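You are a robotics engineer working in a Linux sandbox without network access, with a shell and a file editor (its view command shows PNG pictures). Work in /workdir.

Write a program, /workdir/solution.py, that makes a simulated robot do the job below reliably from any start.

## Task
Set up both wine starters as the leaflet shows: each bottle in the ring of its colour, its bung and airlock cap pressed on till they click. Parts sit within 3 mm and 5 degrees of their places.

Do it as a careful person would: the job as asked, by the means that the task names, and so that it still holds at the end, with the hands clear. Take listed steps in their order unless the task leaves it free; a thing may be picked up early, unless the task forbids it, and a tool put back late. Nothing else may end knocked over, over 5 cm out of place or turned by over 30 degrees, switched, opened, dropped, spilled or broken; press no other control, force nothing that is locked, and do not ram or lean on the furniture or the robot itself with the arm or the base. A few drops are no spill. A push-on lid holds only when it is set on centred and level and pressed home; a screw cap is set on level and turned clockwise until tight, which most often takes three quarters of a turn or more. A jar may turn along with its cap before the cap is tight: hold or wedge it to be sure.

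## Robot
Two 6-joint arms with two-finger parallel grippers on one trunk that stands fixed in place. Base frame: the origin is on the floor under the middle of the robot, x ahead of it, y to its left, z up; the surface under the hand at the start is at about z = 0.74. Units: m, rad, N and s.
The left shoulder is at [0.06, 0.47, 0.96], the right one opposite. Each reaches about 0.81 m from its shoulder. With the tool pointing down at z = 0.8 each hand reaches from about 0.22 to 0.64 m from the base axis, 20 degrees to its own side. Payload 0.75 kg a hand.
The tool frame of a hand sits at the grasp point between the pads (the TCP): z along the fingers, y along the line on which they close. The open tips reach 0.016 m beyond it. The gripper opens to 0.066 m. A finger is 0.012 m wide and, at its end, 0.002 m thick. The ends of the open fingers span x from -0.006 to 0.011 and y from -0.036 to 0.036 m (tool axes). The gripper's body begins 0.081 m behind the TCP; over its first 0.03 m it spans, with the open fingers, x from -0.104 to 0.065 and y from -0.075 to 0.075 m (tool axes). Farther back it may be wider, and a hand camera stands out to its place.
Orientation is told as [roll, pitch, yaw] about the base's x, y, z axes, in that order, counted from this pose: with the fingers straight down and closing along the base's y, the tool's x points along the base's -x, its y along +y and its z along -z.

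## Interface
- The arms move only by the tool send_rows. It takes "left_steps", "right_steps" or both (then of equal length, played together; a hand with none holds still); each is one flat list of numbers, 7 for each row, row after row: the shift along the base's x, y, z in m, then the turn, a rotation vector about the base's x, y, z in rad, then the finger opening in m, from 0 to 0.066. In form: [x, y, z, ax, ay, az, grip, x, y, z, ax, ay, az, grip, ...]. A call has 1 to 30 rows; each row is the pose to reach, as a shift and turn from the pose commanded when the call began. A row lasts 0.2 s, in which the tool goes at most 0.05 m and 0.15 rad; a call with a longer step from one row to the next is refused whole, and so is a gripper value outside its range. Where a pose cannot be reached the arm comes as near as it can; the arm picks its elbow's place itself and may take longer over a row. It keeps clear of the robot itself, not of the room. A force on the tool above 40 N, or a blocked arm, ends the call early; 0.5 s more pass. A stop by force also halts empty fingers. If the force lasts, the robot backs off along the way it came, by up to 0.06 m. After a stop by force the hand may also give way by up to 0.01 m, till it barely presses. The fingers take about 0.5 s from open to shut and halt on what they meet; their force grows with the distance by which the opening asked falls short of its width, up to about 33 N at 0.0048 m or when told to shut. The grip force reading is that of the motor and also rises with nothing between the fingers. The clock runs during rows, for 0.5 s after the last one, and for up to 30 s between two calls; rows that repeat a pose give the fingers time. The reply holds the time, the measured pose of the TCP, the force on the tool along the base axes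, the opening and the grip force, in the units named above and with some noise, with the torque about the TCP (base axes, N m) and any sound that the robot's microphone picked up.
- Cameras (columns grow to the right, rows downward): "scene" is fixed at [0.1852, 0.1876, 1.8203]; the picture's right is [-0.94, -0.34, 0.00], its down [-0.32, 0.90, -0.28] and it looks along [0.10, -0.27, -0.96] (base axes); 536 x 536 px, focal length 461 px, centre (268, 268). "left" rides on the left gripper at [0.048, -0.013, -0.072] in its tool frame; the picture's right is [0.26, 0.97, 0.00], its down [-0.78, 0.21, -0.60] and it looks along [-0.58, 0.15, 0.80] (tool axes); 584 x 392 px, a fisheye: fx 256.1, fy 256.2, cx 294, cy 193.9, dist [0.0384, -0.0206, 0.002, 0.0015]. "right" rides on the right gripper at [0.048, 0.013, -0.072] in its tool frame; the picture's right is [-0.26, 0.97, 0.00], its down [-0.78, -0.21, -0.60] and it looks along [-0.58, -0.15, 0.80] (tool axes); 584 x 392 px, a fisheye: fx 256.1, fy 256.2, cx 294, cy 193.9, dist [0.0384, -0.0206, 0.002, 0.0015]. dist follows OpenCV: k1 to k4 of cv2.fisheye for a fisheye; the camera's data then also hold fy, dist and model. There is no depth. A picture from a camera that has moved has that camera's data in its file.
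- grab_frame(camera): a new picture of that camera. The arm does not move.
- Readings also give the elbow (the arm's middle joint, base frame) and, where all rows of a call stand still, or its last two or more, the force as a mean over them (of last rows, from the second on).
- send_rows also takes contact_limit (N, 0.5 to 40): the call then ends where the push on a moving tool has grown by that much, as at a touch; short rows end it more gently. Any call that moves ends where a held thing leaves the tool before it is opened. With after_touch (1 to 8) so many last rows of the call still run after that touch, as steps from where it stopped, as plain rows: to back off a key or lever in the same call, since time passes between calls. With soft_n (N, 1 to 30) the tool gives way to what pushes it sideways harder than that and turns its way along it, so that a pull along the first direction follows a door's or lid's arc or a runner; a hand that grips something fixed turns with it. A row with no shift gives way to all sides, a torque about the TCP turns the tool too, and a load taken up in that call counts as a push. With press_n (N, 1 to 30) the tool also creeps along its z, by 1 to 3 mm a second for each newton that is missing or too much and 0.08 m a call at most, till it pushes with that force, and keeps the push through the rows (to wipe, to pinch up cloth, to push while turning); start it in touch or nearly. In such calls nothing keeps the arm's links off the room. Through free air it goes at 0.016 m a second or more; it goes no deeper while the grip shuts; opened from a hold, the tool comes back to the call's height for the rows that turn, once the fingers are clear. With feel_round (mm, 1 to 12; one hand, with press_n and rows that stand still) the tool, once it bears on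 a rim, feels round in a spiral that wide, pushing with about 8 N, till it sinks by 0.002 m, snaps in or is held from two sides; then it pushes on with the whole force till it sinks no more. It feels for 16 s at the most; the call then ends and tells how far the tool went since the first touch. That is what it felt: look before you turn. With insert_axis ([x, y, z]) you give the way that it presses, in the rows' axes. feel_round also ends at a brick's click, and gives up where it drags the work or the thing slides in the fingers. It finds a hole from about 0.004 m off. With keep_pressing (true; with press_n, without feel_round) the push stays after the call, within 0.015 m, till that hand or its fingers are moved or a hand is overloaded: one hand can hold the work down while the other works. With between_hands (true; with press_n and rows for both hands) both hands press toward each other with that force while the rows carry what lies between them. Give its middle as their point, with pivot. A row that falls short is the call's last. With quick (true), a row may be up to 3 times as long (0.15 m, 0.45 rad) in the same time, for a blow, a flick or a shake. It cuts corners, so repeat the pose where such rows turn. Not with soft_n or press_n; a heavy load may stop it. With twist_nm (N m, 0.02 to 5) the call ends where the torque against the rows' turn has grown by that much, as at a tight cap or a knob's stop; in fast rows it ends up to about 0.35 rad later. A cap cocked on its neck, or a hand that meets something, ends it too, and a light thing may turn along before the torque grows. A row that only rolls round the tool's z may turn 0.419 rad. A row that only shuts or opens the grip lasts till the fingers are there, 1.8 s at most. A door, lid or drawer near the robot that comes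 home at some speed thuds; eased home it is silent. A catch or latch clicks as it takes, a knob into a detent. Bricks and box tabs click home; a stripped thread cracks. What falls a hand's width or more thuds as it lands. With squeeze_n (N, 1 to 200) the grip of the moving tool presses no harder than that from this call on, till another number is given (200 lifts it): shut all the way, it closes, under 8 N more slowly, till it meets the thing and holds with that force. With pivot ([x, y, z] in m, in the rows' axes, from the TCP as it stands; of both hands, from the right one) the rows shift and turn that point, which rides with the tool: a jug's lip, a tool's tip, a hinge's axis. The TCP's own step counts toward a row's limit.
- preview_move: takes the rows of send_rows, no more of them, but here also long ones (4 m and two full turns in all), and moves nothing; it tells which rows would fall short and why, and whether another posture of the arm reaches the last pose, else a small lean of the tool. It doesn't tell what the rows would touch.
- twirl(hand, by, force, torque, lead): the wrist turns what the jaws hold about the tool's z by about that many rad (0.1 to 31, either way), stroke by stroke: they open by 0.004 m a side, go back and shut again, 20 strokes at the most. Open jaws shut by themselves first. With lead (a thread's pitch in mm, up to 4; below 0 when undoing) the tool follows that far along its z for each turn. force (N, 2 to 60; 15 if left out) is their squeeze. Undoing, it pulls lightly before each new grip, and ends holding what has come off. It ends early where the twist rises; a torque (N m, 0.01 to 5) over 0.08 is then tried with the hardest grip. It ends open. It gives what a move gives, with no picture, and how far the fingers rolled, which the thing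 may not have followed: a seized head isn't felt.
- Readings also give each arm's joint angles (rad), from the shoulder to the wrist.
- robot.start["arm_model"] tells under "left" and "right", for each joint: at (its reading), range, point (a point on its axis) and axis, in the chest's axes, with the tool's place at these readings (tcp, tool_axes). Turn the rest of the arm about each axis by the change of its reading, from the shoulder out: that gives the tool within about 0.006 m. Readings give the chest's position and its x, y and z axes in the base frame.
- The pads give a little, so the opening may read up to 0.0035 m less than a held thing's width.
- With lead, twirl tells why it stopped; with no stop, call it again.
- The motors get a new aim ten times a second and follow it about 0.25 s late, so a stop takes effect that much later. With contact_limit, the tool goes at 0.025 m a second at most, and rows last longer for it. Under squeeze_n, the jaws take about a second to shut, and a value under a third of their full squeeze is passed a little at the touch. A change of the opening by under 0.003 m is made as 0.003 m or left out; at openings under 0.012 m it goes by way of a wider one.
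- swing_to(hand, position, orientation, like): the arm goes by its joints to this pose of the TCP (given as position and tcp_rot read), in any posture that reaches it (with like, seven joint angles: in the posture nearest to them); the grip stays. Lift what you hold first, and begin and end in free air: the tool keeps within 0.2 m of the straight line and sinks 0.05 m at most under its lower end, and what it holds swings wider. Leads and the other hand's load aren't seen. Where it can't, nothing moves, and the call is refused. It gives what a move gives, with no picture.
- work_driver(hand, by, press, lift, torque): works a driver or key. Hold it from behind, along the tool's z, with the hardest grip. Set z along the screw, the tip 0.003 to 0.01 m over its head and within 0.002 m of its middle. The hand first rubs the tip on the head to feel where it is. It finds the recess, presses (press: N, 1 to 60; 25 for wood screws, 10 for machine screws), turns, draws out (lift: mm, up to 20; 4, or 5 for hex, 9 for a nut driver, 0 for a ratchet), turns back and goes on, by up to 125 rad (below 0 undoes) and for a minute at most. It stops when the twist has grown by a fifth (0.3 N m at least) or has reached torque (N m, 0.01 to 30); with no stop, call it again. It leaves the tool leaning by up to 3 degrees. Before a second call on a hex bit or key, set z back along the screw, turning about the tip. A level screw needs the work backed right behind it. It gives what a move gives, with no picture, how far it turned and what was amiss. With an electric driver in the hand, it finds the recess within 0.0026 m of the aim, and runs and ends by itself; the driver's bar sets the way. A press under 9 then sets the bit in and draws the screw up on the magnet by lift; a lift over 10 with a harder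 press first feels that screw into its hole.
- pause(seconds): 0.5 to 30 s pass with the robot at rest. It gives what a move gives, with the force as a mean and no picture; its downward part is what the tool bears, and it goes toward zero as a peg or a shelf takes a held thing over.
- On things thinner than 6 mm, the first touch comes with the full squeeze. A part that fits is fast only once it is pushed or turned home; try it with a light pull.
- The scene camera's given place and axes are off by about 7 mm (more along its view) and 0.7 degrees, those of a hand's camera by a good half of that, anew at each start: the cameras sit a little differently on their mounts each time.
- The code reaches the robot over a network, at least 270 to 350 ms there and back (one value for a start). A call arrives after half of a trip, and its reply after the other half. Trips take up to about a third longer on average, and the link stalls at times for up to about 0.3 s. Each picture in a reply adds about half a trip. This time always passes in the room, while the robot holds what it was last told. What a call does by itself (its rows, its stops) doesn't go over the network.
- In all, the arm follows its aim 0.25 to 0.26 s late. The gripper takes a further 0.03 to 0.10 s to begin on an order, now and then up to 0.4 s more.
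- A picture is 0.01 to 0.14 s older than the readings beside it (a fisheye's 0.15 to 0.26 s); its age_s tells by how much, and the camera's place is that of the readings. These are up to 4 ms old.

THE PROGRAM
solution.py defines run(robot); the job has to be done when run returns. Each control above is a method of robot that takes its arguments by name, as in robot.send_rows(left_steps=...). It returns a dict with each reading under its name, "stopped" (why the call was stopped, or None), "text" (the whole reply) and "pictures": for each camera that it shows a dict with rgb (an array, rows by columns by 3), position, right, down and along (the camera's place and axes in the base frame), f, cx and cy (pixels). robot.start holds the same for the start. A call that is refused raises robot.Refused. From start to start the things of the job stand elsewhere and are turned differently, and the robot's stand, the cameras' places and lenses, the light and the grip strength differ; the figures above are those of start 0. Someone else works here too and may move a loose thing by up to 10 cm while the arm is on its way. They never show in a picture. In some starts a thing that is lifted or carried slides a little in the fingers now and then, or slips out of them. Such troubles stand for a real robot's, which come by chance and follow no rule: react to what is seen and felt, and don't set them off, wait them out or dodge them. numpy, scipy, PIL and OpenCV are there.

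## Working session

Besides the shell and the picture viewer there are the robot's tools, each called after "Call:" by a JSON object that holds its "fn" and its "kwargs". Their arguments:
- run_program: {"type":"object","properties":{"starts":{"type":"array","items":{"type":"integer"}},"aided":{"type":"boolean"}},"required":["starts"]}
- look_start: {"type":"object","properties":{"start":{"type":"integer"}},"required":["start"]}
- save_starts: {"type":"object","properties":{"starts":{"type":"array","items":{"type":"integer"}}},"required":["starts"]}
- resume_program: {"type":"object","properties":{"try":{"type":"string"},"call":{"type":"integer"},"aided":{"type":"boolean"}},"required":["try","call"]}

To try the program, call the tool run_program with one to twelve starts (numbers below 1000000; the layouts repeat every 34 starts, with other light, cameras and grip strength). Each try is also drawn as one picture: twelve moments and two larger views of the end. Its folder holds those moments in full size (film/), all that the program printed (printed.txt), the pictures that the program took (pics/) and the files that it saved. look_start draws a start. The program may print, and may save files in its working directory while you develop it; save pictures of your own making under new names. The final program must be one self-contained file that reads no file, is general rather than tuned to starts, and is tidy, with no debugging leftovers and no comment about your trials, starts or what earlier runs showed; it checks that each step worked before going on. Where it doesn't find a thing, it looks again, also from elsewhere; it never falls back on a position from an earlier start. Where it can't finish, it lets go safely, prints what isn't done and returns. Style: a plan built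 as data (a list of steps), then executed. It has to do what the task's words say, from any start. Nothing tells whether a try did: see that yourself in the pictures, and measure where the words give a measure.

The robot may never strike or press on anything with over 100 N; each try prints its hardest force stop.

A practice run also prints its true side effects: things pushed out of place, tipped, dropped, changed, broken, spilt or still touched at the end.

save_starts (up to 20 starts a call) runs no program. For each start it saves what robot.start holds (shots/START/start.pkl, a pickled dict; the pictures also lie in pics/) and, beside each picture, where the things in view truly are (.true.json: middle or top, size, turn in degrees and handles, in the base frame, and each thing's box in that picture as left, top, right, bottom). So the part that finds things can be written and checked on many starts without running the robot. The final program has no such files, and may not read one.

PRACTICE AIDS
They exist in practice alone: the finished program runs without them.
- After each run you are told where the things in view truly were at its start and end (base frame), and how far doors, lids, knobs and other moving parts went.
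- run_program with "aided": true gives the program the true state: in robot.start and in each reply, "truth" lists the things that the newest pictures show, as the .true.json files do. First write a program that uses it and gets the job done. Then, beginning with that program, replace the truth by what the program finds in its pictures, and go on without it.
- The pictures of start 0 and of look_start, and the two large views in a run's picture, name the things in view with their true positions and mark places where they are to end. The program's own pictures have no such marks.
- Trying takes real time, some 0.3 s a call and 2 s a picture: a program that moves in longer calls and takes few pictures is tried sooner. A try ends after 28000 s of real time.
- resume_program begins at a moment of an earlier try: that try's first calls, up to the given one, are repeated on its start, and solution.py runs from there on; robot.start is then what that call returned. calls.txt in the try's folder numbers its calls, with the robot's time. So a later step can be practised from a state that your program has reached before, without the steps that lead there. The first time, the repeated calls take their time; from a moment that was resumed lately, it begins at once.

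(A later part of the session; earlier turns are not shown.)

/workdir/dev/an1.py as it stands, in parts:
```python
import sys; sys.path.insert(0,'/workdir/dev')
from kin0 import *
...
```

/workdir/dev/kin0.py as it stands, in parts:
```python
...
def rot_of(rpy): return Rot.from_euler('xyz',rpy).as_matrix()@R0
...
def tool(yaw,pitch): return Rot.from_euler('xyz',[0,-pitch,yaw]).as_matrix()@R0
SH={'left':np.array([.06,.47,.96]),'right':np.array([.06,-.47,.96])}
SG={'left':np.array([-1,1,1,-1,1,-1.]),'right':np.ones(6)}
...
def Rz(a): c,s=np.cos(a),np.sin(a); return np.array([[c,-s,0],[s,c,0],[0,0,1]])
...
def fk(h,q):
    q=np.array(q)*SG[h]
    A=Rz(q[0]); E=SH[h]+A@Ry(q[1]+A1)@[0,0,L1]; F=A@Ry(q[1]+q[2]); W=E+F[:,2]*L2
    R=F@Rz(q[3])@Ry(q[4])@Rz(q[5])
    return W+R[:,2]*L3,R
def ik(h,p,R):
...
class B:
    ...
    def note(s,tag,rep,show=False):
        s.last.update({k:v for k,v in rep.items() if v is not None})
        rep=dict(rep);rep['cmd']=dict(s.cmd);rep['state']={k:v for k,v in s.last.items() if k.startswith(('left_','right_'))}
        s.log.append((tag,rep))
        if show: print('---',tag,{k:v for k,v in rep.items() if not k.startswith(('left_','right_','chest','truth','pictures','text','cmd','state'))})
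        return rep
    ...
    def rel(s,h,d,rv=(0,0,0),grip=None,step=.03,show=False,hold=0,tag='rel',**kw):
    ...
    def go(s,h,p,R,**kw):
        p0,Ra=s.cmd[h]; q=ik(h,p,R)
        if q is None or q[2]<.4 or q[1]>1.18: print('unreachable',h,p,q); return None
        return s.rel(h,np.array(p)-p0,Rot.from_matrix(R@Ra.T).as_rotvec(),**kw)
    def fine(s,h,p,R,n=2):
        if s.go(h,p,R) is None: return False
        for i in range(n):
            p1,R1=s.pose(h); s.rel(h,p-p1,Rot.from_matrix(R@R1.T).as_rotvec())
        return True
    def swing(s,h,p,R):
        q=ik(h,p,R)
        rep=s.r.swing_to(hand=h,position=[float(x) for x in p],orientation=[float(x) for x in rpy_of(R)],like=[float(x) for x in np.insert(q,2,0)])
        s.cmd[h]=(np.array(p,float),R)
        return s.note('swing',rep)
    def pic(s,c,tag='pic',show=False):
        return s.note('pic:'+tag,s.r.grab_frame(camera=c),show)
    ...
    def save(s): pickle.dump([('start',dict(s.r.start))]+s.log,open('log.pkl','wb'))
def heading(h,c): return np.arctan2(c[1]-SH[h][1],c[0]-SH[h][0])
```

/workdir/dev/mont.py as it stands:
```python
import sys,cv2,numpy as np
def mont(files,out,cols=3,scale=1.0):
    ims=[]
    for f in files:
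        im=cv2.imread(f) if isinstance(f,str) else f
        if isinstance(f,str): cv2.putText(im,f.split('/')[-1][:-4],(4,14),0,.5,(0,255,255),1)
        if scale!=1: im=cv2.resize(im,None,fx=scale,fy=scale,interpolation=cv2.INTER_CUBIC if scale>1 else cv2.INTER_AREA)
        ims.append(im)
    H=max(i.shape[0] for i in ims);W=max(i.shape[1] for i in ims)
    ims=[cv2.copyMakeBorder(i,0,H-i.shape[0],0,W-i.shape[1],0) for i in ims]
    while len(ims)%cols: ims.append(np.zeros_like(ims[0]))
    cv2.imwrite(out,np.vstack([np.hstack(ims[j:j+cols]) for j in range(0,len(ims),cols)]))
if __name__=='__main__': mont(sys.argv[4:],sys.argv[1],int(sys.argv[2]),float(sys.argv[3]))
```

View /workdir/v/m.png

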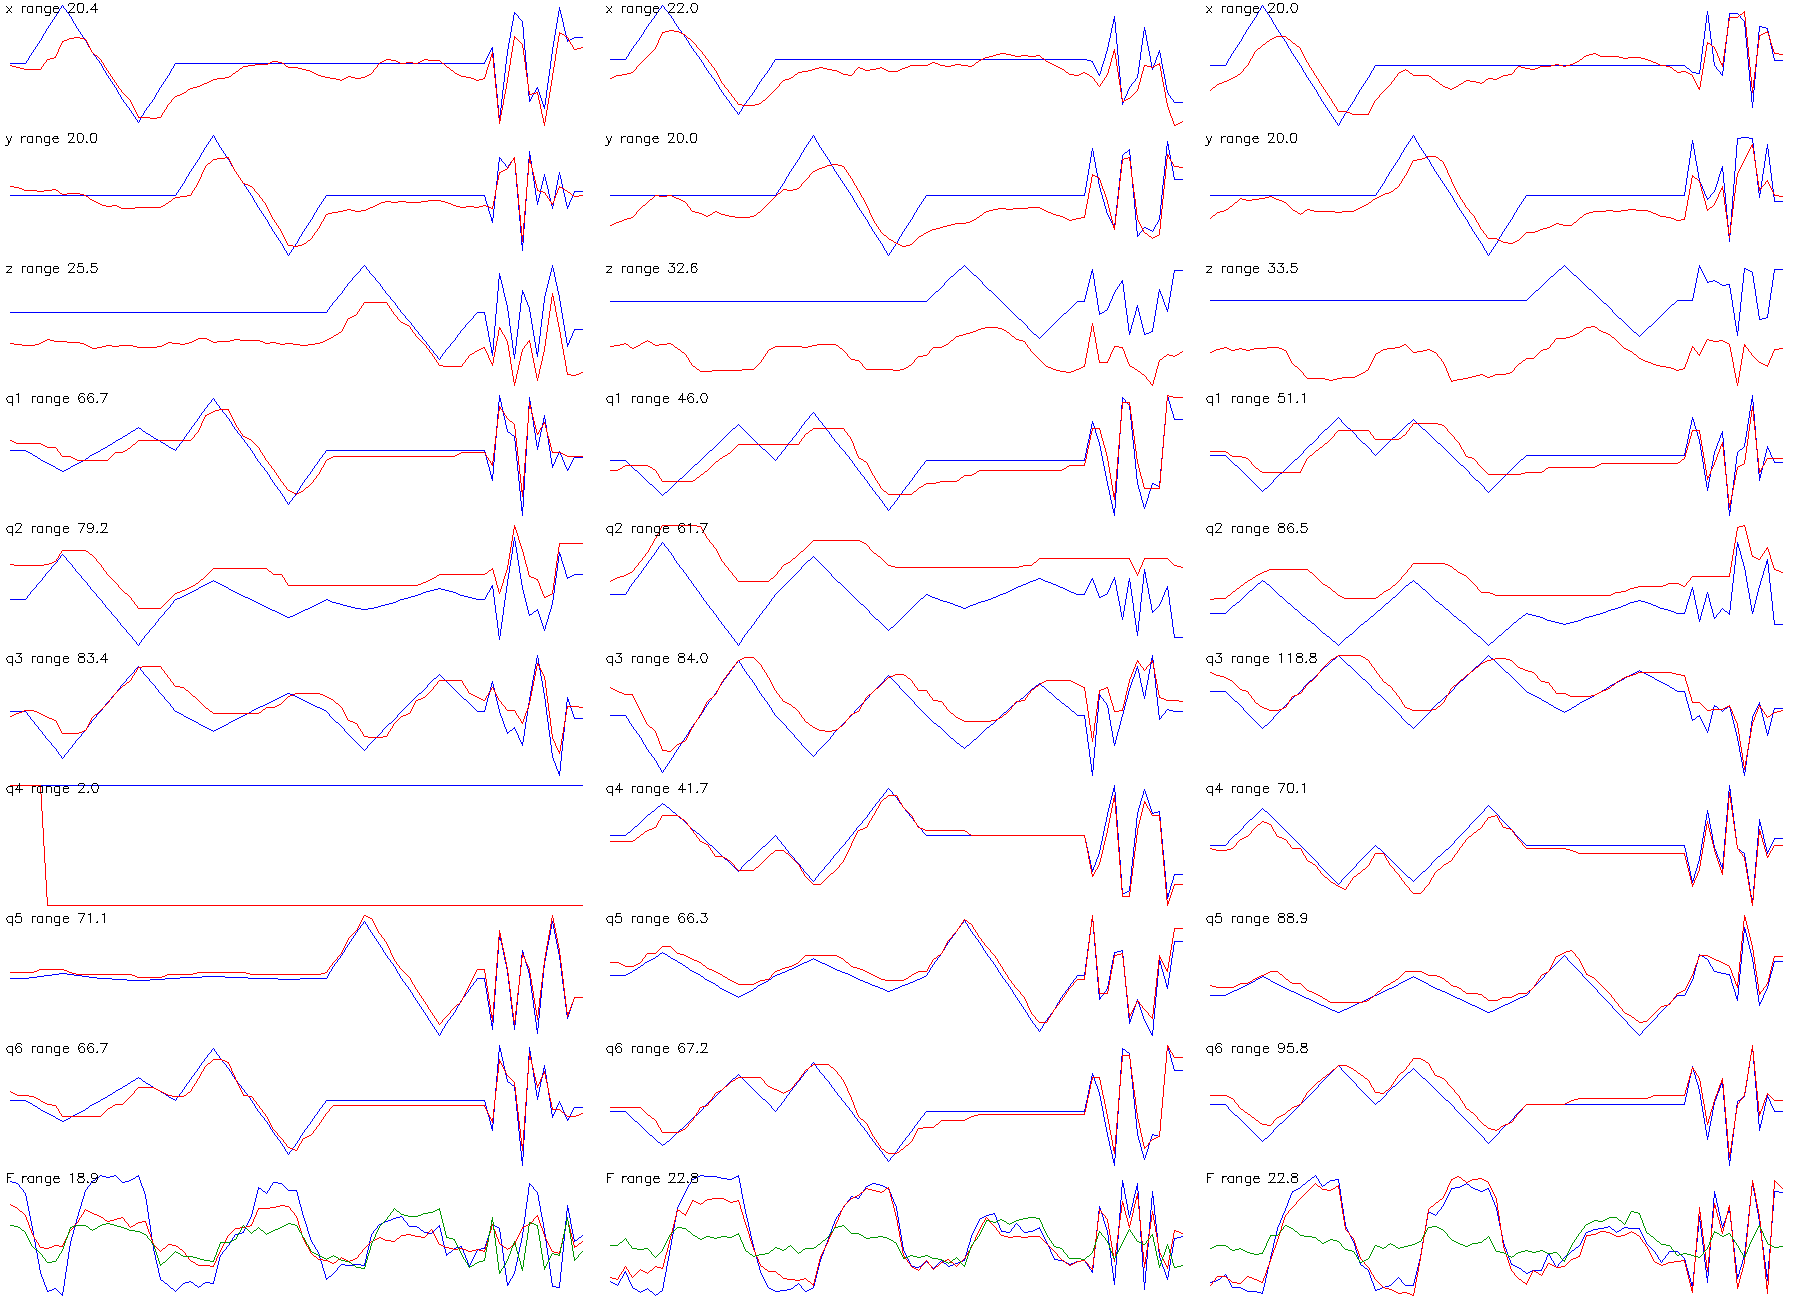

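```bash
cd /workdir; cat dev/kin0.py - > solution.py <<'E'
def run(robot):
    b=B(robot); T=robot.start['truth']; D=np.radians
    def get(n,k): return np.array([t for t in T if t['name']==n][k]['centre'])
    def pick(h,c,z,pitch,name):
        R=tool(heading(h,c),D(pitch)); p=np.array([c[0],c[1],z])
        b.go(h,p+[0,0,.2],R)
        b.fine(h,p+[0,0,.08],R); b.pic(h,name+' above')
        b.fine(h,p+[0,0,.03],R); b.pic(h,name+' near')
        b.fine(h,p,R); b.pic(h,name+' around')
        b.rel(h,[0,0,0],grip=0,squeeze_n=12,hold=2); print(name,'gap',b.last[h+'_finger_gap'],b.last[h+'_gripper_force'])
        b.pic(h,name+' gripped')
        b.rel(h,[0,0,.15]); b.pic(h,name+' lifted')
        return p,R
    def back(h,p,R):
        b.go(h,p+[0,0,.2],R); b.fine(h,p+[0,0,.02],R); b.fine(h,p+[0,0,.002],R)
        b.rel(h,[0,0,0],grip=.066,hold=2); b.rel(h,[0,0,.2])
    def show(h,o,name,pitch):
        s=1 if h=='left' else -1
        P=np.array([.36,s*.02,1.0])
        b.go(h,P,tool(heading(h,P),D(pitch)))
        for pt,dz,dist in [(55,.0,.07),(90,-.045,.05)]:
            Ro=tool(heading(o,P),D(pt)); u=np.array([np.cos(heading(o,P)),np.sin(heading(o,P)),0])
            b.go(o,P-u*.16+[0,0,dz],Ro)
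            b.go(o,P-u*dist+[0,0,dz-.01],Ro,show=True); b.pic(o,name+' other')
        b.go(o,P-u*.16+[0,0,dz],Ro); b.go(o,[.32,-s*.3,1.05],tool(heading(o,[.32,-s*.3]),D(20)))
    try:
        b.swing('left',[.32,.3,1.06],tool(-.5,0)); b.swing('right',[.35,-.3,1.0],tool(.5,0))
        for h,o,n,k,z,pitch in [('right','left','airlock',1,.80,30),('right','left','airlock bell',0,.762,30),('right','left','airlock cap',1,.757,10),('left','right','bored bung',0,.765,30)]:
            p,R=pick(h,get(n,k),z,pitch,n); show(h,o,n,pitch); back(h,p,R)
        b.pic('scene')
    finally: b.save()
E
```

```text
(no output)
```

Call:
{"fn": "run_program", "kwargs": {"starts": [24], "aided": true}}

```text
start 24: the program ran to its end; ended at 221 s after 143 calls; force stops 0; side effects: none; picture: runs/006_start24/film.png
truly, at the start (base frame, m): bottle board middle [0.444, 0.017, 0.756], turned -92.0 degrees; plum starter bottle middle [0.411, 0.42, 0.819], turned -127.0 degrees; airlock middle [0.565, -0.121, 0.779], turned 96.0 degrees; airlock bell middle [0.378, -0.392, 0.755], turned -121.0 degrees; apple starter bottle middle [0.487, 0.215, 0.819], turned -155.0 degrees; airlock middle [0.395, -0.191, 0.779], turned 112.0 degrees; airlock bell middle [0.313, -0.063, 0.755], turned 135.0 degrees; bored bung middle [0.348, 0.258, 0.754], turned 0.0 degrees; airlock cap middle [0.272, -0.142, 0.746], turned -175.0 degrees; bored bung middle [0.311, 0.068, 0.754], turned 100.0 degrees; airlock cap middle [0.318, -0.295, 0.746], turned -114.0 degrees; drilled block middle [0.485, -0.275, 0.754], turned -90.0 degrees; starters leaflet middle [0.738, -0.081, 0.873], turned -99.0 degrees
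truly, at the end (base frame, m): bottle board middle [0.444, 0.017, 0.756], turned -92.0 degrees; plum starter bottle middle [0.411, 0.42, 0.819], turned -127.0 degrees; airlock middle [0.565, -0.121, 0.779], turned 96.0 degrees; airlock bell middle [0.378, -0.396, 0.755], turned -123.0 degrees; apple starter bottle middle [0.487, 0.215, 0.819], turned -155.0 degrees; airlock middle [0.393, -0.194, 0.779], turned 113.0 degrees; airlock bell middle [0.313, -0.063, 0.755], turned 135.0 degrees; bored bung middle [0.344, 0.257, 0.754], turned -2.0 degrees; airlock cap middle [0.272, -0.142, 0.746], turned -175.0 degrees; bored bung middle [0.317, 0.071, 0.754], turned 90.0 degrees; airlock cap middle [0.319, -0.296, 0.746], turned -111.0 degrees; drilled block middle [0.485, -0.275, 0.754], turned -90.0 degrees
airlock gap 0.0333 9.1
--- rel {'stopped': None, 'time_s': 31.4, "left joints allow a turn about the tool's z of": [3.142, -3.316]}
--- rel {'stopped': None, 'time_s': 35.8, "left joints allow a turn about the tool's z of": [2.967, -2.967]}
airlock bell gap 0.0211 9.6
--- rel {'stopped': None, 'time_s': 85.1, "left joints allow a turn about the tool's z of": [2.967, -2.967]}
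--- rel {'stopped': None, 'time_s': 89.2, "left joints allow a turn about the tool's z of": [2.967, -3.142]}
airlock cap gap 0.0425 9.9
--- rel {'stopped': None, 'time_s': 140.9, "left joints allow a turn about the tool's z of": [3.142, -2.967]}
--- rel {'stopped': None, 'time_s': 145.2, "left joints allow a turn about the tool's z of": [2.967, -3.142]}
--- rel {'stopped': 'stopped in row 3 (left hand): the arm was blocked (hand on something outside); the commanded pose is now the measured one', 'time_s': 147.2, "left joints allow a turn about the tool's z of": [1.047, -3.142], 'the left wrist leant on something, up to 14 N': '', 'stops so far': 1, 'stopped in row 3 (left hand)': 'the arm was blocked (hand on something outside); the commanded pose is now the measured one'}
bored bung gap 0.0343 9.6
--- rel {'stopped': None, 'time_s': 196.5, "right joints allow a turn about the tool's z of": [3.316, -3.142], 'stops so far': 1}
--- rel {'stopped': None, 'time_s': 200.8, "right joints allow a turn about the tool's z of": [2.967, -2.967], 'stops so far': 1}
```

```bash
cd /workdir; cat > dev/load.py <<'E'
import sys; sys.path.insert(0,'/workdir/dev')
from kin0 import *
import cv2
from mont import mont
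np.set_printoptions(precision=3,suppress=True,linewidth=200)
def pics(run):
    L=pickle.load(open(f'/workdir/runs/{run}/log.pkl','rb')); out=[]
    for i,(t,r) in enumerate(L):
        if t.startswith('pic'):
            (c,p),=r['pictures'].items(); out.append(dict(i=i,tag=t[4:],cam=c,pic=p,truth=r.get('truth'),state=r.get('state')))
    return out
def bgr(p): return p['rgb'][:,:,::-1].copy()
E
python3 - <<'E'
import sys; sys.path.insert(0,'/workdir/dev')
from load import *
P=pics('006_start24'); ims=[]
for p in P:
    if any(k in p['tag'] for k in('gripped','lifted','other')):
        im=bgr(p['pic'])[0:300,130:460].copy(); cv2.putText(im,f"{p['i']} {p['tag']}",(2,290),0,.5,(0,255,255),1); ims.append(im)
mont(ims,'v/m.png',4,1.25)
E
```

```text
(no output)
```

View /workdir/v/m.png

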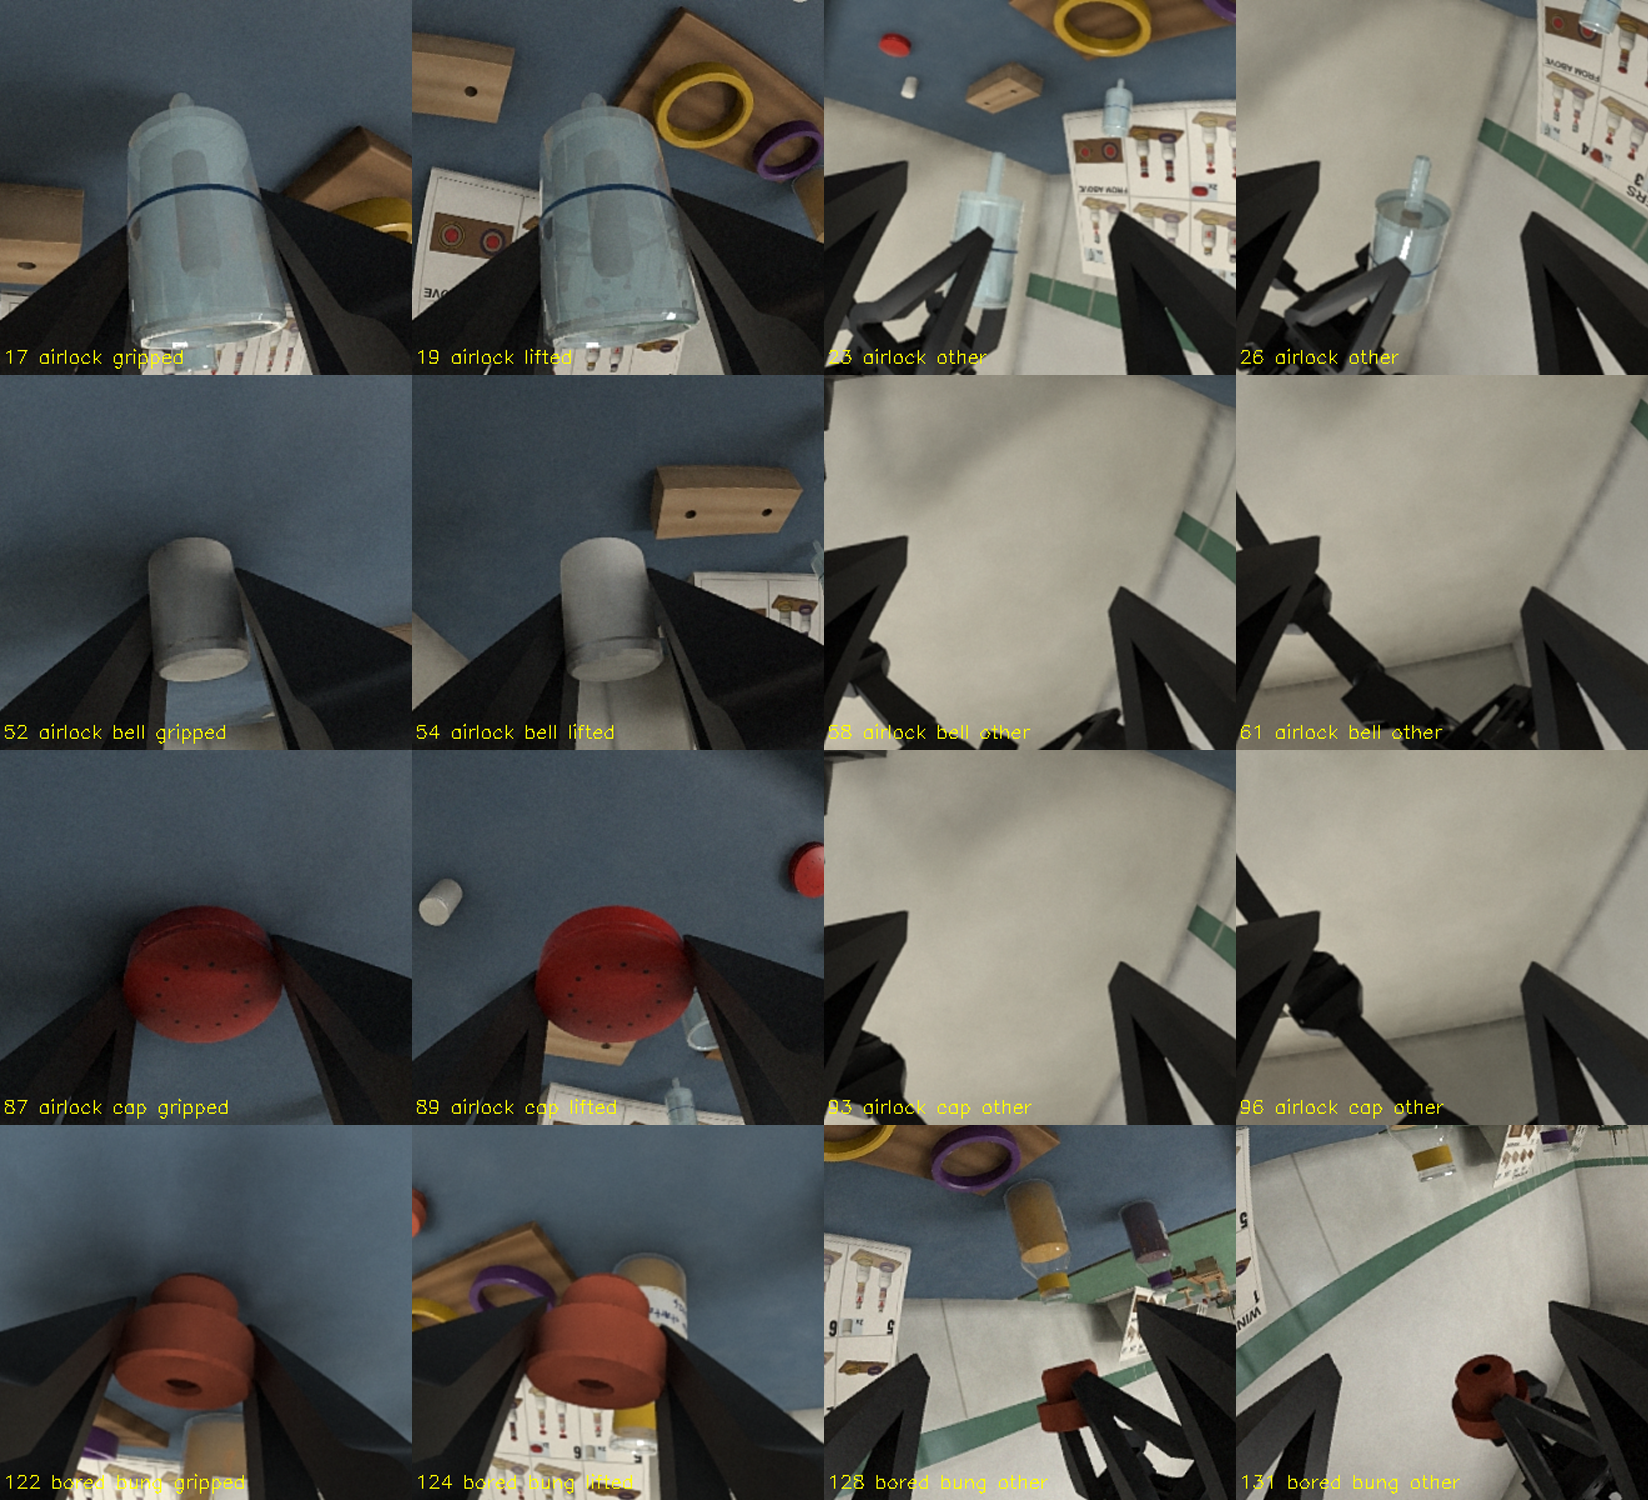

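```bash
cd /workdir; python3 - <<'E'
import sys; sys.path.insert(0,'/workdir/dev')
from load import *
L=pickle.load(open('runs/006_start24/log.pkl','rb'))
for i in list(range(20,30))+list(range(55,63)):
    t,r=L[i]
    if t=='rel': print(i,r['cmd']['left'][0],r['left_position'],r['left_joint angles'],[ (k,v) for k,v in r.items() if 'reach' in k or 'short' in k])
P={p['i']:p for p in pics('006_start24')}
print([(i,p['tag']) for i,p in P.items()])
def crop(i,x,y,w,s): 
    return cv2.resize(bgr(P[i]['pic'])[max(0,y-w):y+w,x-w:x+w],(s,s),interpolation=cv2.INTER_CUBIC)
mont([crop(23,268,175,75,500),crop(26,275,185,75,500),crop(7,295,100,60,500),crop(128,325,215,50,500),crop(131,330,215,50,500),crop(112,300,140,60,500)],'v/m.png',3)
E
```

```text
20 [0.32 0.3  1.06] [0.3195, 0.2996, 1.0531] [0.583, -0.143, 0.0, 1.756, -0.002, 1.555, 0.082] []
21 [0.276 0.116 1.   ] [0.277, 0.1194, 0.9959] [1.016, -0.22, 0.0, 2.327, 0.023, 0.093, -0.024] []
22 [0.323 0.04  0.99 ] [0.3218, 0.0471, 0.9784] [1.016, 0.075, 0.0, 2.049, 0.044, 0.086, -0.045] []
24 [0.276 0.116 0.955] [0.2766, 0.1159, 0.9529] [1.018, 0.209, 0.0, 2.611, -0.009, -1.232, 0.003] []
25 [0.334 0.023 0.945] [0.3335, 0.0276, 0.9357] [1.016, 0.435, 0.0, 2.222, -0.005, -1.056, 0.003] []
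27 [0.276 0.116 0.955] [0.2786, 0.1146, 0.9471] [1.019, 0.229, 0.0, 2.602, 0.0, -1.23, 0.002] []
28 [0.32 0.3  1.05] [0.2906, 0.1982, 0.982] [0.864, -0.387, 0.0, 2.569, -0.157, -0.047, 0.227] [('left hand out of reach, approached as far as the arm can', "row 5 (row 5: the arm can't take that pose from this posture; short by 0.004 m and 0.017 rad)")]
29 [0.32 0.3  1.05] [0.2912, 0.198, 0.9825] [0.862, -0.389, 0.0, 2.564, -0.141, -0.04, 0.218] []
55 [0.32 0.3  1.05] [0.2933, 0.1969, 0.9877] [0.86, -0.393, 0.0, 2.555, -0.127, -0.038, 0.206] []
56 [0.276 0.116 1.   ] [0.2517, 0.0144, 0.9345] [1.112, 0.436, 0.0, 2.311, -0.162, -1.206, -0.014] []
57 [0.323 0.04  0.99 ] [0.2944, -0.0606, 0.9246] [1.094, 0.613, 0.0, 1.96, -0.208, -1.042, 0.026] []
59 [0.276 0.116 0.955] [0.2658, -0.0059, 0.9031] [1.093, 0.895, 0.0, 2.0, -0.187, -1.815, -0.15] [('left hand out of reach, approached as far as the arm can', 'row 5 (row 5: joint 5 at its end (1 is at the shoulder); short by 0.007 m and 0.035 rad)')]
60 [0.334 0.023 0.945] [0.3166, -0.0997, 0.8867] [1.086, 1.08, 0.0, 1.506, -0.197, -1.508, -0.091] []
62 [0.276 0.116 0.955] [0.2697, -0.006, 0.8944] [1.086, 0.922, 0.0, 1.983, -0.188, -1.817, -0.154] []
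[(7, 'airlock above'), (11, 'airlock near'), (15, 'airlock around'), (17, 'airlock gripped'), (19, 'airlock lifted'), (23, 'airlock other'), (26, 'airlock other'), (42, 'airlock bell above'), (46, 'airlock bell near'), (50, 'airlock bell around'), (52, 'airlock bell gripped'), (54, 'airlock bell lifted'), (58, 'airlock bell other'), (61, 'airlock bell other'), (77, 'airlock cap above'), (81, 'airlock cap near'), (85, 'airlock cap around'), (87, 'airlock cap gripped'), (89, 'airlock cap lifted'), (93, 'airlock cap other'), (96, 'airlock cap other'), (112, 'bored bung above'), (116, 'bored bung near'), (120, 'bored bung around'), (122, 'bored bung gripped'), (124, 'bored bung lifted'), (128, 'bored bung other'), (131, 'bored bung other'), (143, 'pic')]
```

View /workdir/v/m.png

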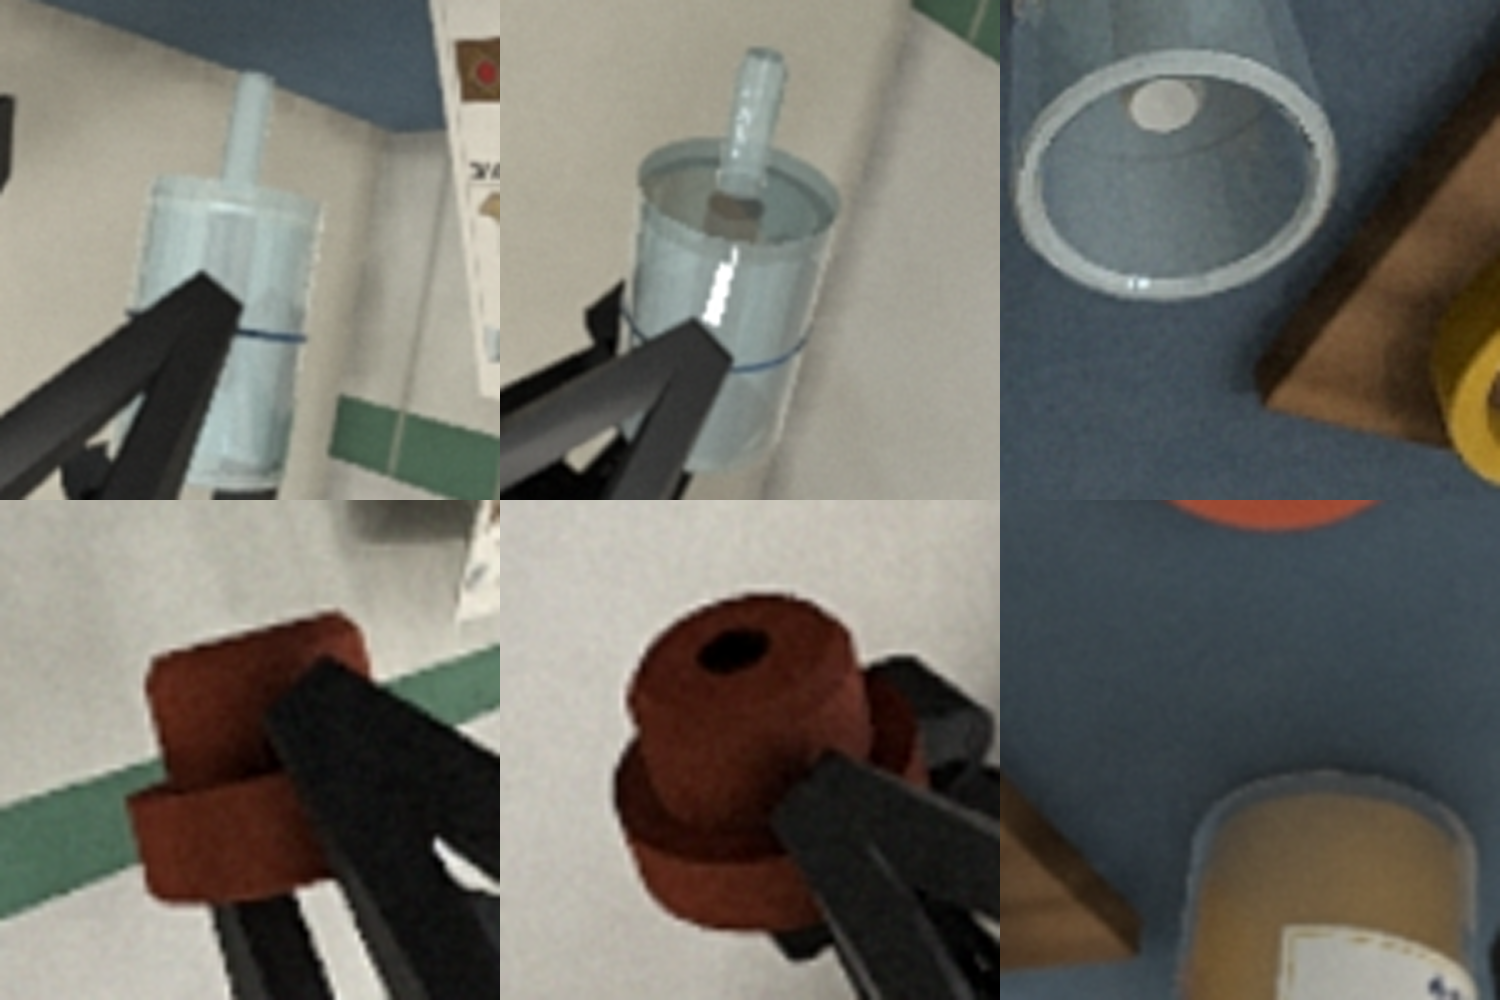

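```bash
cd /workdir; cat > dev/vis0.py <<'E'
import numpy as np, cv2
from scipy.spatial.transform import Rotation as Rot
UP=np.array([0,0,1.])
def unit(v): v=np.asarray(v,float); return v/np.linalg.norm(v,axis=-1,keepdims=True)
def turn(rv): return Rot.from_rotvec(rv).as_matrix()
class View:
    def __init__(s,pic):
        s.pic=pic; s.rgb=np.asarray(pic['rgb'],np.float32); s.p=np.array(pic['position'],float)
        s.R=Rot.from_matrix(np.c_[pic['right'],pic['down'],pic['along']]).as_matrix()
        s.f=np.array([pic['f'],pic.get('fy',pic['f'])]); s.c=np.array([pic['cx'],pic['cy']])-.5; s.k=pic.get('dist')
        s.soft=cv2.GaussianBlur(s.rgb,(0,0),.6)
    def project(s,P,p=None,R=None):
        C=(np.asarray(P)-(s.p if p is None else p))@(s.R if R is None else R)
        if s.k is None: return s.c+s.f*C[...,:2]/C[...,2:]
        rho=np.hypot(C[...,0],C[...,1])+1e-12; t=np.arctan2(rho,C[...,2]); t2=t*t; k=s.k
        return s.c+s.f*C[...,:2]*(t*(1+t2*(k[0]+t2*(k[1]+t2*(k[2]+t2*k[3]))))/rho)[...,None]
    def rays(s,uv):
        m=(np.asarray(uv,float)-s.c)/s.f
        if s.k is None: return unit(np.concatenate([m,np.ones_like(m[...,:1])],-1))@s.R.T
        d=np.linalg.norm(m,axis=-1)+1e-12; t=d.copy(); k=s.k
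        for _ in range(8): t2=t*t; t=d/(1+t2*(k[0]+t2*(k[1]+t2*(k[2]+t2*k[3]))))
        return np.concatenate([m*(np.sin(t)/d)[...,None],np.cos(t)[...,None]],-1)@s.R.T
    def onplane(s,uv,z):
        r=s.rays(uv); return s.p+r*((z-s.p[2])/r[...,2])[...,None]
    def sample(s,img,uv):
        uv=np.asarray(uv,np.float32); return cv2.remap(img,uv[...,0],uv[...,1],cv2.INTER_LINEAR,borderMode=cv2.BORDER_REPLICATE)
    def virtual(s,target,up=UP,half=.03,n=500):
        z=unit(target-s.p); x=unit(np.cross(z,up)); y=np.cross(z,x)
        g=np.linspace(-half,half,n); P=target+g[None,:,None]*x+g[:,None,None]*y
        uv=s.project(P).astype(np.float32)
        return cv2.remap(s.rgb,uv[...,0],uv[...,1],cv2.INTER_CUBIC).clip(0,255).astype(np.uint8)[...,::-1].copy()
E
python3 - <<'E'
import sys; sys.path.insert(0,'/workdir/dev')
from load import *
from vis0 import *
# rectified top view of the board from the scene cameras, in the board's frame
import json
acc=[]
for i in [3,12,21,14,11,17]:
    s=pickle.load(open(f'shots/{i}/start.pkl','rb')); v=View(s['pictures']['scene'])
    t=[t for t in json.load(open(f'shots/{i}/pics/000_scene.true.json'))['things'] if t['name']=='bottle board'][0]
    X,Y=np.meshgrid(np.arange(-150,150,.5)*1e-3,np.arange(-75,75,.5)*1e-3)
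    P=np.stack([X,Y,0*X],-1)@Rz(np.radians(t['yaw'])).T+[t['centre'][0],t['centre'][1],.772]
    im=v.sample(v.rgb,v.project(P)).astype(np.uint8)[...,::-1].copy()
    for sx in(-1,1):
        cv2.circle(im,(300+sx*130,150),74,(0,255,0),1);cv2.circle(im,(300+sx*130,150),90,(0,255,0),1)
    acc.append(im)
mont(acc,'v/m.png',3)
E
```

```text
(no output)
```

View /workdir/v/m.png

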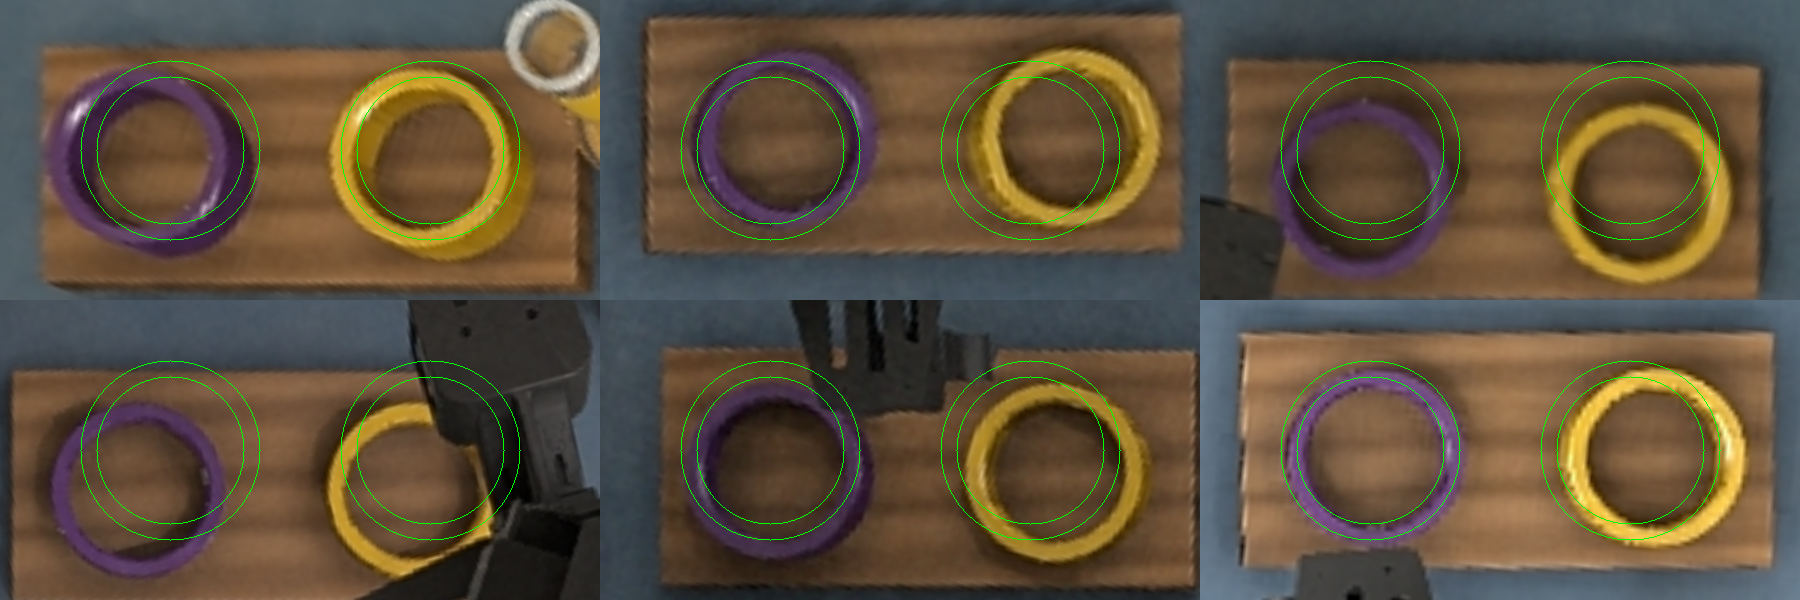

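```bash
cd /workdir; cat >> dev/kin0.py <<'E'
def ok(h,q):
    if q is None: return False
    q=q*SG[h]
    return -1.7<q[1]<1.17 and .45<q[2]<2.9 and abs(q[3])<2.5 and .3<q[4]<2.15 and abs(q[5])<2.9
def jmove(b,h,q1,tag='jmove',hold=0,speed=1.):
    p0,Ra=b.cmd[h]; q0=ik(h,p0,Ra); p1,R1=fk(h,q1)
    n=int(max(1,np.ceil(max(np.abs(q1-q0).max()/.11,np.linalg.norm(p1-p0)/.03)/speed)))
    while True:
        P=[fk(h,q0+(q1-q0)*i/n) for i in range(n+1)]
        if all(np.linalg.norm(P[i+1][0]-P[i][0])<.045 and Rot.from_matrix(P[i+1][1]@P[i][1].T).magnitude()<.14 for i in range(n)): break
        n+=1
    P=P[1:]+[P[-1]]*hold
    for k in range(0,len(P),30):
        p0,Ra=b.cmd[h]; rows=[]
        for p,R in P[k:k+30]: rows+=list(p-p0)+list(Rot.from_matrix(R@Ra.T).as_rotvec())+[b.grip[h]]
        rep=b.r.send_rows(**{h+'_steps':[float(x) for x in rows]}); b.cmd[h]=P[k:k+30][-1]
        bad=rep['stopped'] or any('reach' in x for x in rep)
        if bad: b.cmd[h]=(np.array(rep[h+'_position']),rot_of(rep[h+'_tcp_rot']))
        b.note(tag+':'+h,rep,bad)
        if bad: return False
    return True
E
cat dev/kin0.py - > solution.py <<'E'
def run(robot):
    b=B(robot); T=robot.start['truth']; D=np.radians
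    rng=np.random.default_rng(int(abs(T[0]['centre'][0])*1000))
    brd=np.array([t for t in T if t['name']=='bottle board'][0]['centre'])
    park={'left':np.array([.3,.55,1.08]),'right':np.array([.3,-.5,1.08])}
    try:
        for h in SH: b.swing(h,park[h],tool(heading(h,park[h]),0))
        b.pic('scene','parked')
        for h in SH:
            s=1 if h=='left' else -1
            for g in(.066,.05,.035,.02,.0,.066):
                b.rel(h,[0,0,0],grip=g,hold=3); b.pic(h,'fingers')
            n=0
            while n<22:
                p=np.array([rng.uniform(.22,.55),s*rng.uniform(-.1,.35),rng.uniform(.97,1.06)])
                if p[0]>brd[0]+.06: continue
                R=tool(heading(h,p)+rng.uniform(-.7,.7),D(rng.uniform(0,40))); q=ik(h,p,R)
                if not ok(h,q): continue
                d=brd-p; 
                if np.dot(d/np.linalg.norm(d),R@[-.4,0,.9])<.72: continue
                n+=1
                jmove(b,h,q,hold=2); b.pic(h,'view')
                if n%4==0:
                    for k in range(3):
                        jmove(b,h,q+rng.uniform(-.04,.04,6),hold=2); b.pic(h,'near')
            b.swing(h,park[h],tool(heading(h,park[h]),0))
    finally: b.save()
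E
```

```text
(no output)
```

Call:
{"fn": "run_program", "kwargs": {"starts": [24,19,42], "aided": true}}

```text
start 24: the program ran to its end; ended at 279 s after 177 calls; force stops 0; side effects: none; picture: runs/007_start24/film.png
truly, at the start (base frame, m): bottle board middle [0.444, 0.017, 0.756], turned -92.0 degrees; plum starter bottle middle [0.411, 0.42, 0.819], turned -127.0 degrees; airlock middle [0.565, -0.121, 0.779], turned 96.0 degrees; airlock bell middle [0.378, -0.392, 0.755], turned -121.0 degrees; apple starter bottle middle [0.487, 0.215, 0.819], turned -155.0 degrees; airlock middle [0.395, -0.191, 0.779], turned 112.0 degrees; airlock bell middle [0.313, -0.063, 0.755], turned 135.0 degrees; bored bung middle [0.348, 0.258, 0.754], turned 0.0 degrees; airlock cap middle [0.272, -0.142, 0.746], turned -175.0 degrees; bored bung middle [0.311, 0.068, 0.754], turned 100.0 degrees; airlock cap middle [0.318, -0.295, 0.746], turned -114.0 degrees; drilled block middle [0.485, -0.275, 0.754], turned -90.0 degrees; starters leaflet middle [0.738, -0.081, 0.873], turned -99.0 degrees
truly, at the end (base frame, m): bottle board middle [0.444, 0.017, 0.756], turned -92.0 degrees; plum starter bottle middle [0.411, 0.42, 0.819], turned -127.0 degrees; airlock middle [0.565, -0.121, 0.779], turned 96.0 degrees; airlock bell middle [0.378, -0.392, 0.755], turned -121.0 degrees; apple starter bottle middle [0.487, 0.215, 0.819], turned -155.0 degrees; airlock middle [0.395, -0.191, 0.779], turned 112.0 degrees; airlock bell middle [0.313, -0.063, 0.755], turned 135.0 degrees; bored bung middle [0.348, 0.258, 0.754], turned 0.0 degrees; airlock cap middle [0.272, -0.142, 0.746], turned -175.0 degrees; bored bung middle [0.311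, 0.068, 0.754], turned 100.0 degrees; airlock cap middle [0.318, -0.295, 0.746], turned -114.0 degrees; drilled block middle [0.485, -0.275, 0.754], turned -90.0 degrees

start 19: the program ran to its end; ended at 255 s after 177 calls; force stops 0; side effects: none; picture: runs/007_start19/film.png
truly, at the start (base frame, m): bottle board middle [0.429, -0.007, 0.756], turned -91.0 degrees; plum starter bottle middle [0.386, 0.285, 0.819], turned -116.0 degrees; airlock middle [0.236, -0.244, 0.779], turned -47.0 degrees; airlock bell middle [0.558, -0.192, 0.755], turned -140.0 degrees; apple starter bottle middle [0.546, 0.18, 0.819], turned -92.0 degrees; airlock middle [0.458, -0.377, 0.779], turned 176.0 degrees; airlock bell middle [0.298, -0.059, 0.755], turned 79.0 degrees; bored bung middle [0.275, 0.16, 0.754], turned -79.0 degrees; airlock cap middle [0.54, -0.12, 0.746], turned 88.0 degrees; bored bung middle [0.53, 0.269, 0.754], turned -64.0 degrees; airlock cap middle [0.393, -0.334, 0.746], turned 104.0 degrees; drilled block middle [0.485, -0.275, 0.754], turned -90.0 degrees
truly, at the end (base frame, m): bottle board middle [0.429, -0.007, 0.756], turned -91.0 degrees; plum starter bottle middle [0.386, 0.285, 0.819], turned -116.0 degrees; airlock middle [0.236, -0.244, 0.779], turned -47.0 degrees; airlock bell middle [0.558, -0.192, 0.755], turned -140.0 degrees; apple starter bottle middle [0.546, 0.18, 0.819], turned -92.0 degrees; airlock middle [0.458, -0.377, 0.779], turned 176.0 degrees; airlock bell middle [0.298, -0.059, 0.755], turned 79.0 degrees; bored bung middle [0.275, 0.16, 0.754], turned -79.0 degrees; airlock cap middle [0.54, -0.12, 0.746], turned 88.0 degrees; bored bung middle [0.53, 0.269, 0.754], turned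 -64.0 degrees; airlock cap middle [0.393, -0.334, 0.746], turned 104.0 degrees; drilled block middle [0.485, -0.275, 0.754], turned -90.0 degrees

start 42: the program ran to its end; ended at 243 s after 177 calls; force stops 0; side effects: none; picture: runs/007_start42/film.png
truly, at the start (base frame, m): bottle board middle [0.34, 0.018, 0.756], turned -94.0 degrees; plum starter bottle middle [0.531, 0.388, 0.819], turned -28.0 degrees; airlock middle [0.473, -0.145, 0.779], turned 73.0 degrees; airlock bell middle [0.264, -0.41, 0.755], turned 57.0 degrees; apple starter bottle middle [0.491, 0.212, 0.819], turned 163.0 degrees; airlock middle [0.485, 0.069, 0.779], turned -74.0 degrees; airlock bell middle [0.546, -0.426, 0.755], turned -66.0 degrees; bored bung middle [0.341, 0.264, 0.754], turned -4.0 degrees; airlock cap middle [0.263, -0.333, 0.746], turned 172.0 degrees; bored bung middle [0.214, 0.003, 0.754], turned -95.0 degrees; airlock cap middle [0.525, -0.262, 0.746], turned 149.0 degrees; drilled block middle [0.435, -0.275, 0.754], turned -90.0 degrees; starters leaflet middle [0.708, 0.068, 0.873], turned -97.0 degrees
truly, at the end (base frame, m): bottle board middle [0.34, 0.018, 0.756], turned -94.0 degrees; plum starter bottle middle [0.531, 0.388, 0.819], turned -28.0 degrees; airlock middle [0.473, -0.145, 0.779], turned 73.0 degrees; airlock bell middle [0.264, -0.41, 0.755], turned 57.0 degrees; apple starter bottle middle [0.491, 0.212, 0.819], turned 163.0 degrees; airlock middle [0.485, 0.069, 0.779], turned -74.0 degrees; airlock bell middle [0.546, -0.426, 0.755], turned -66.0 degrees; bored bung middle [0.341, 0.264, 0.754], turned -4.0 degrees; airlock cap middle [0.263, -0.333, 0.746], turned 172.0 degrees; bored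 bung middle [0.214, 0.003, 0.754], turned -95.0 degrees; airlock cap middle [0.525, -0.262, 0.746], turned 149.0 degrees; drilled block middle [0.435, -0.275, 0.754], turned -90.0 degrees
```

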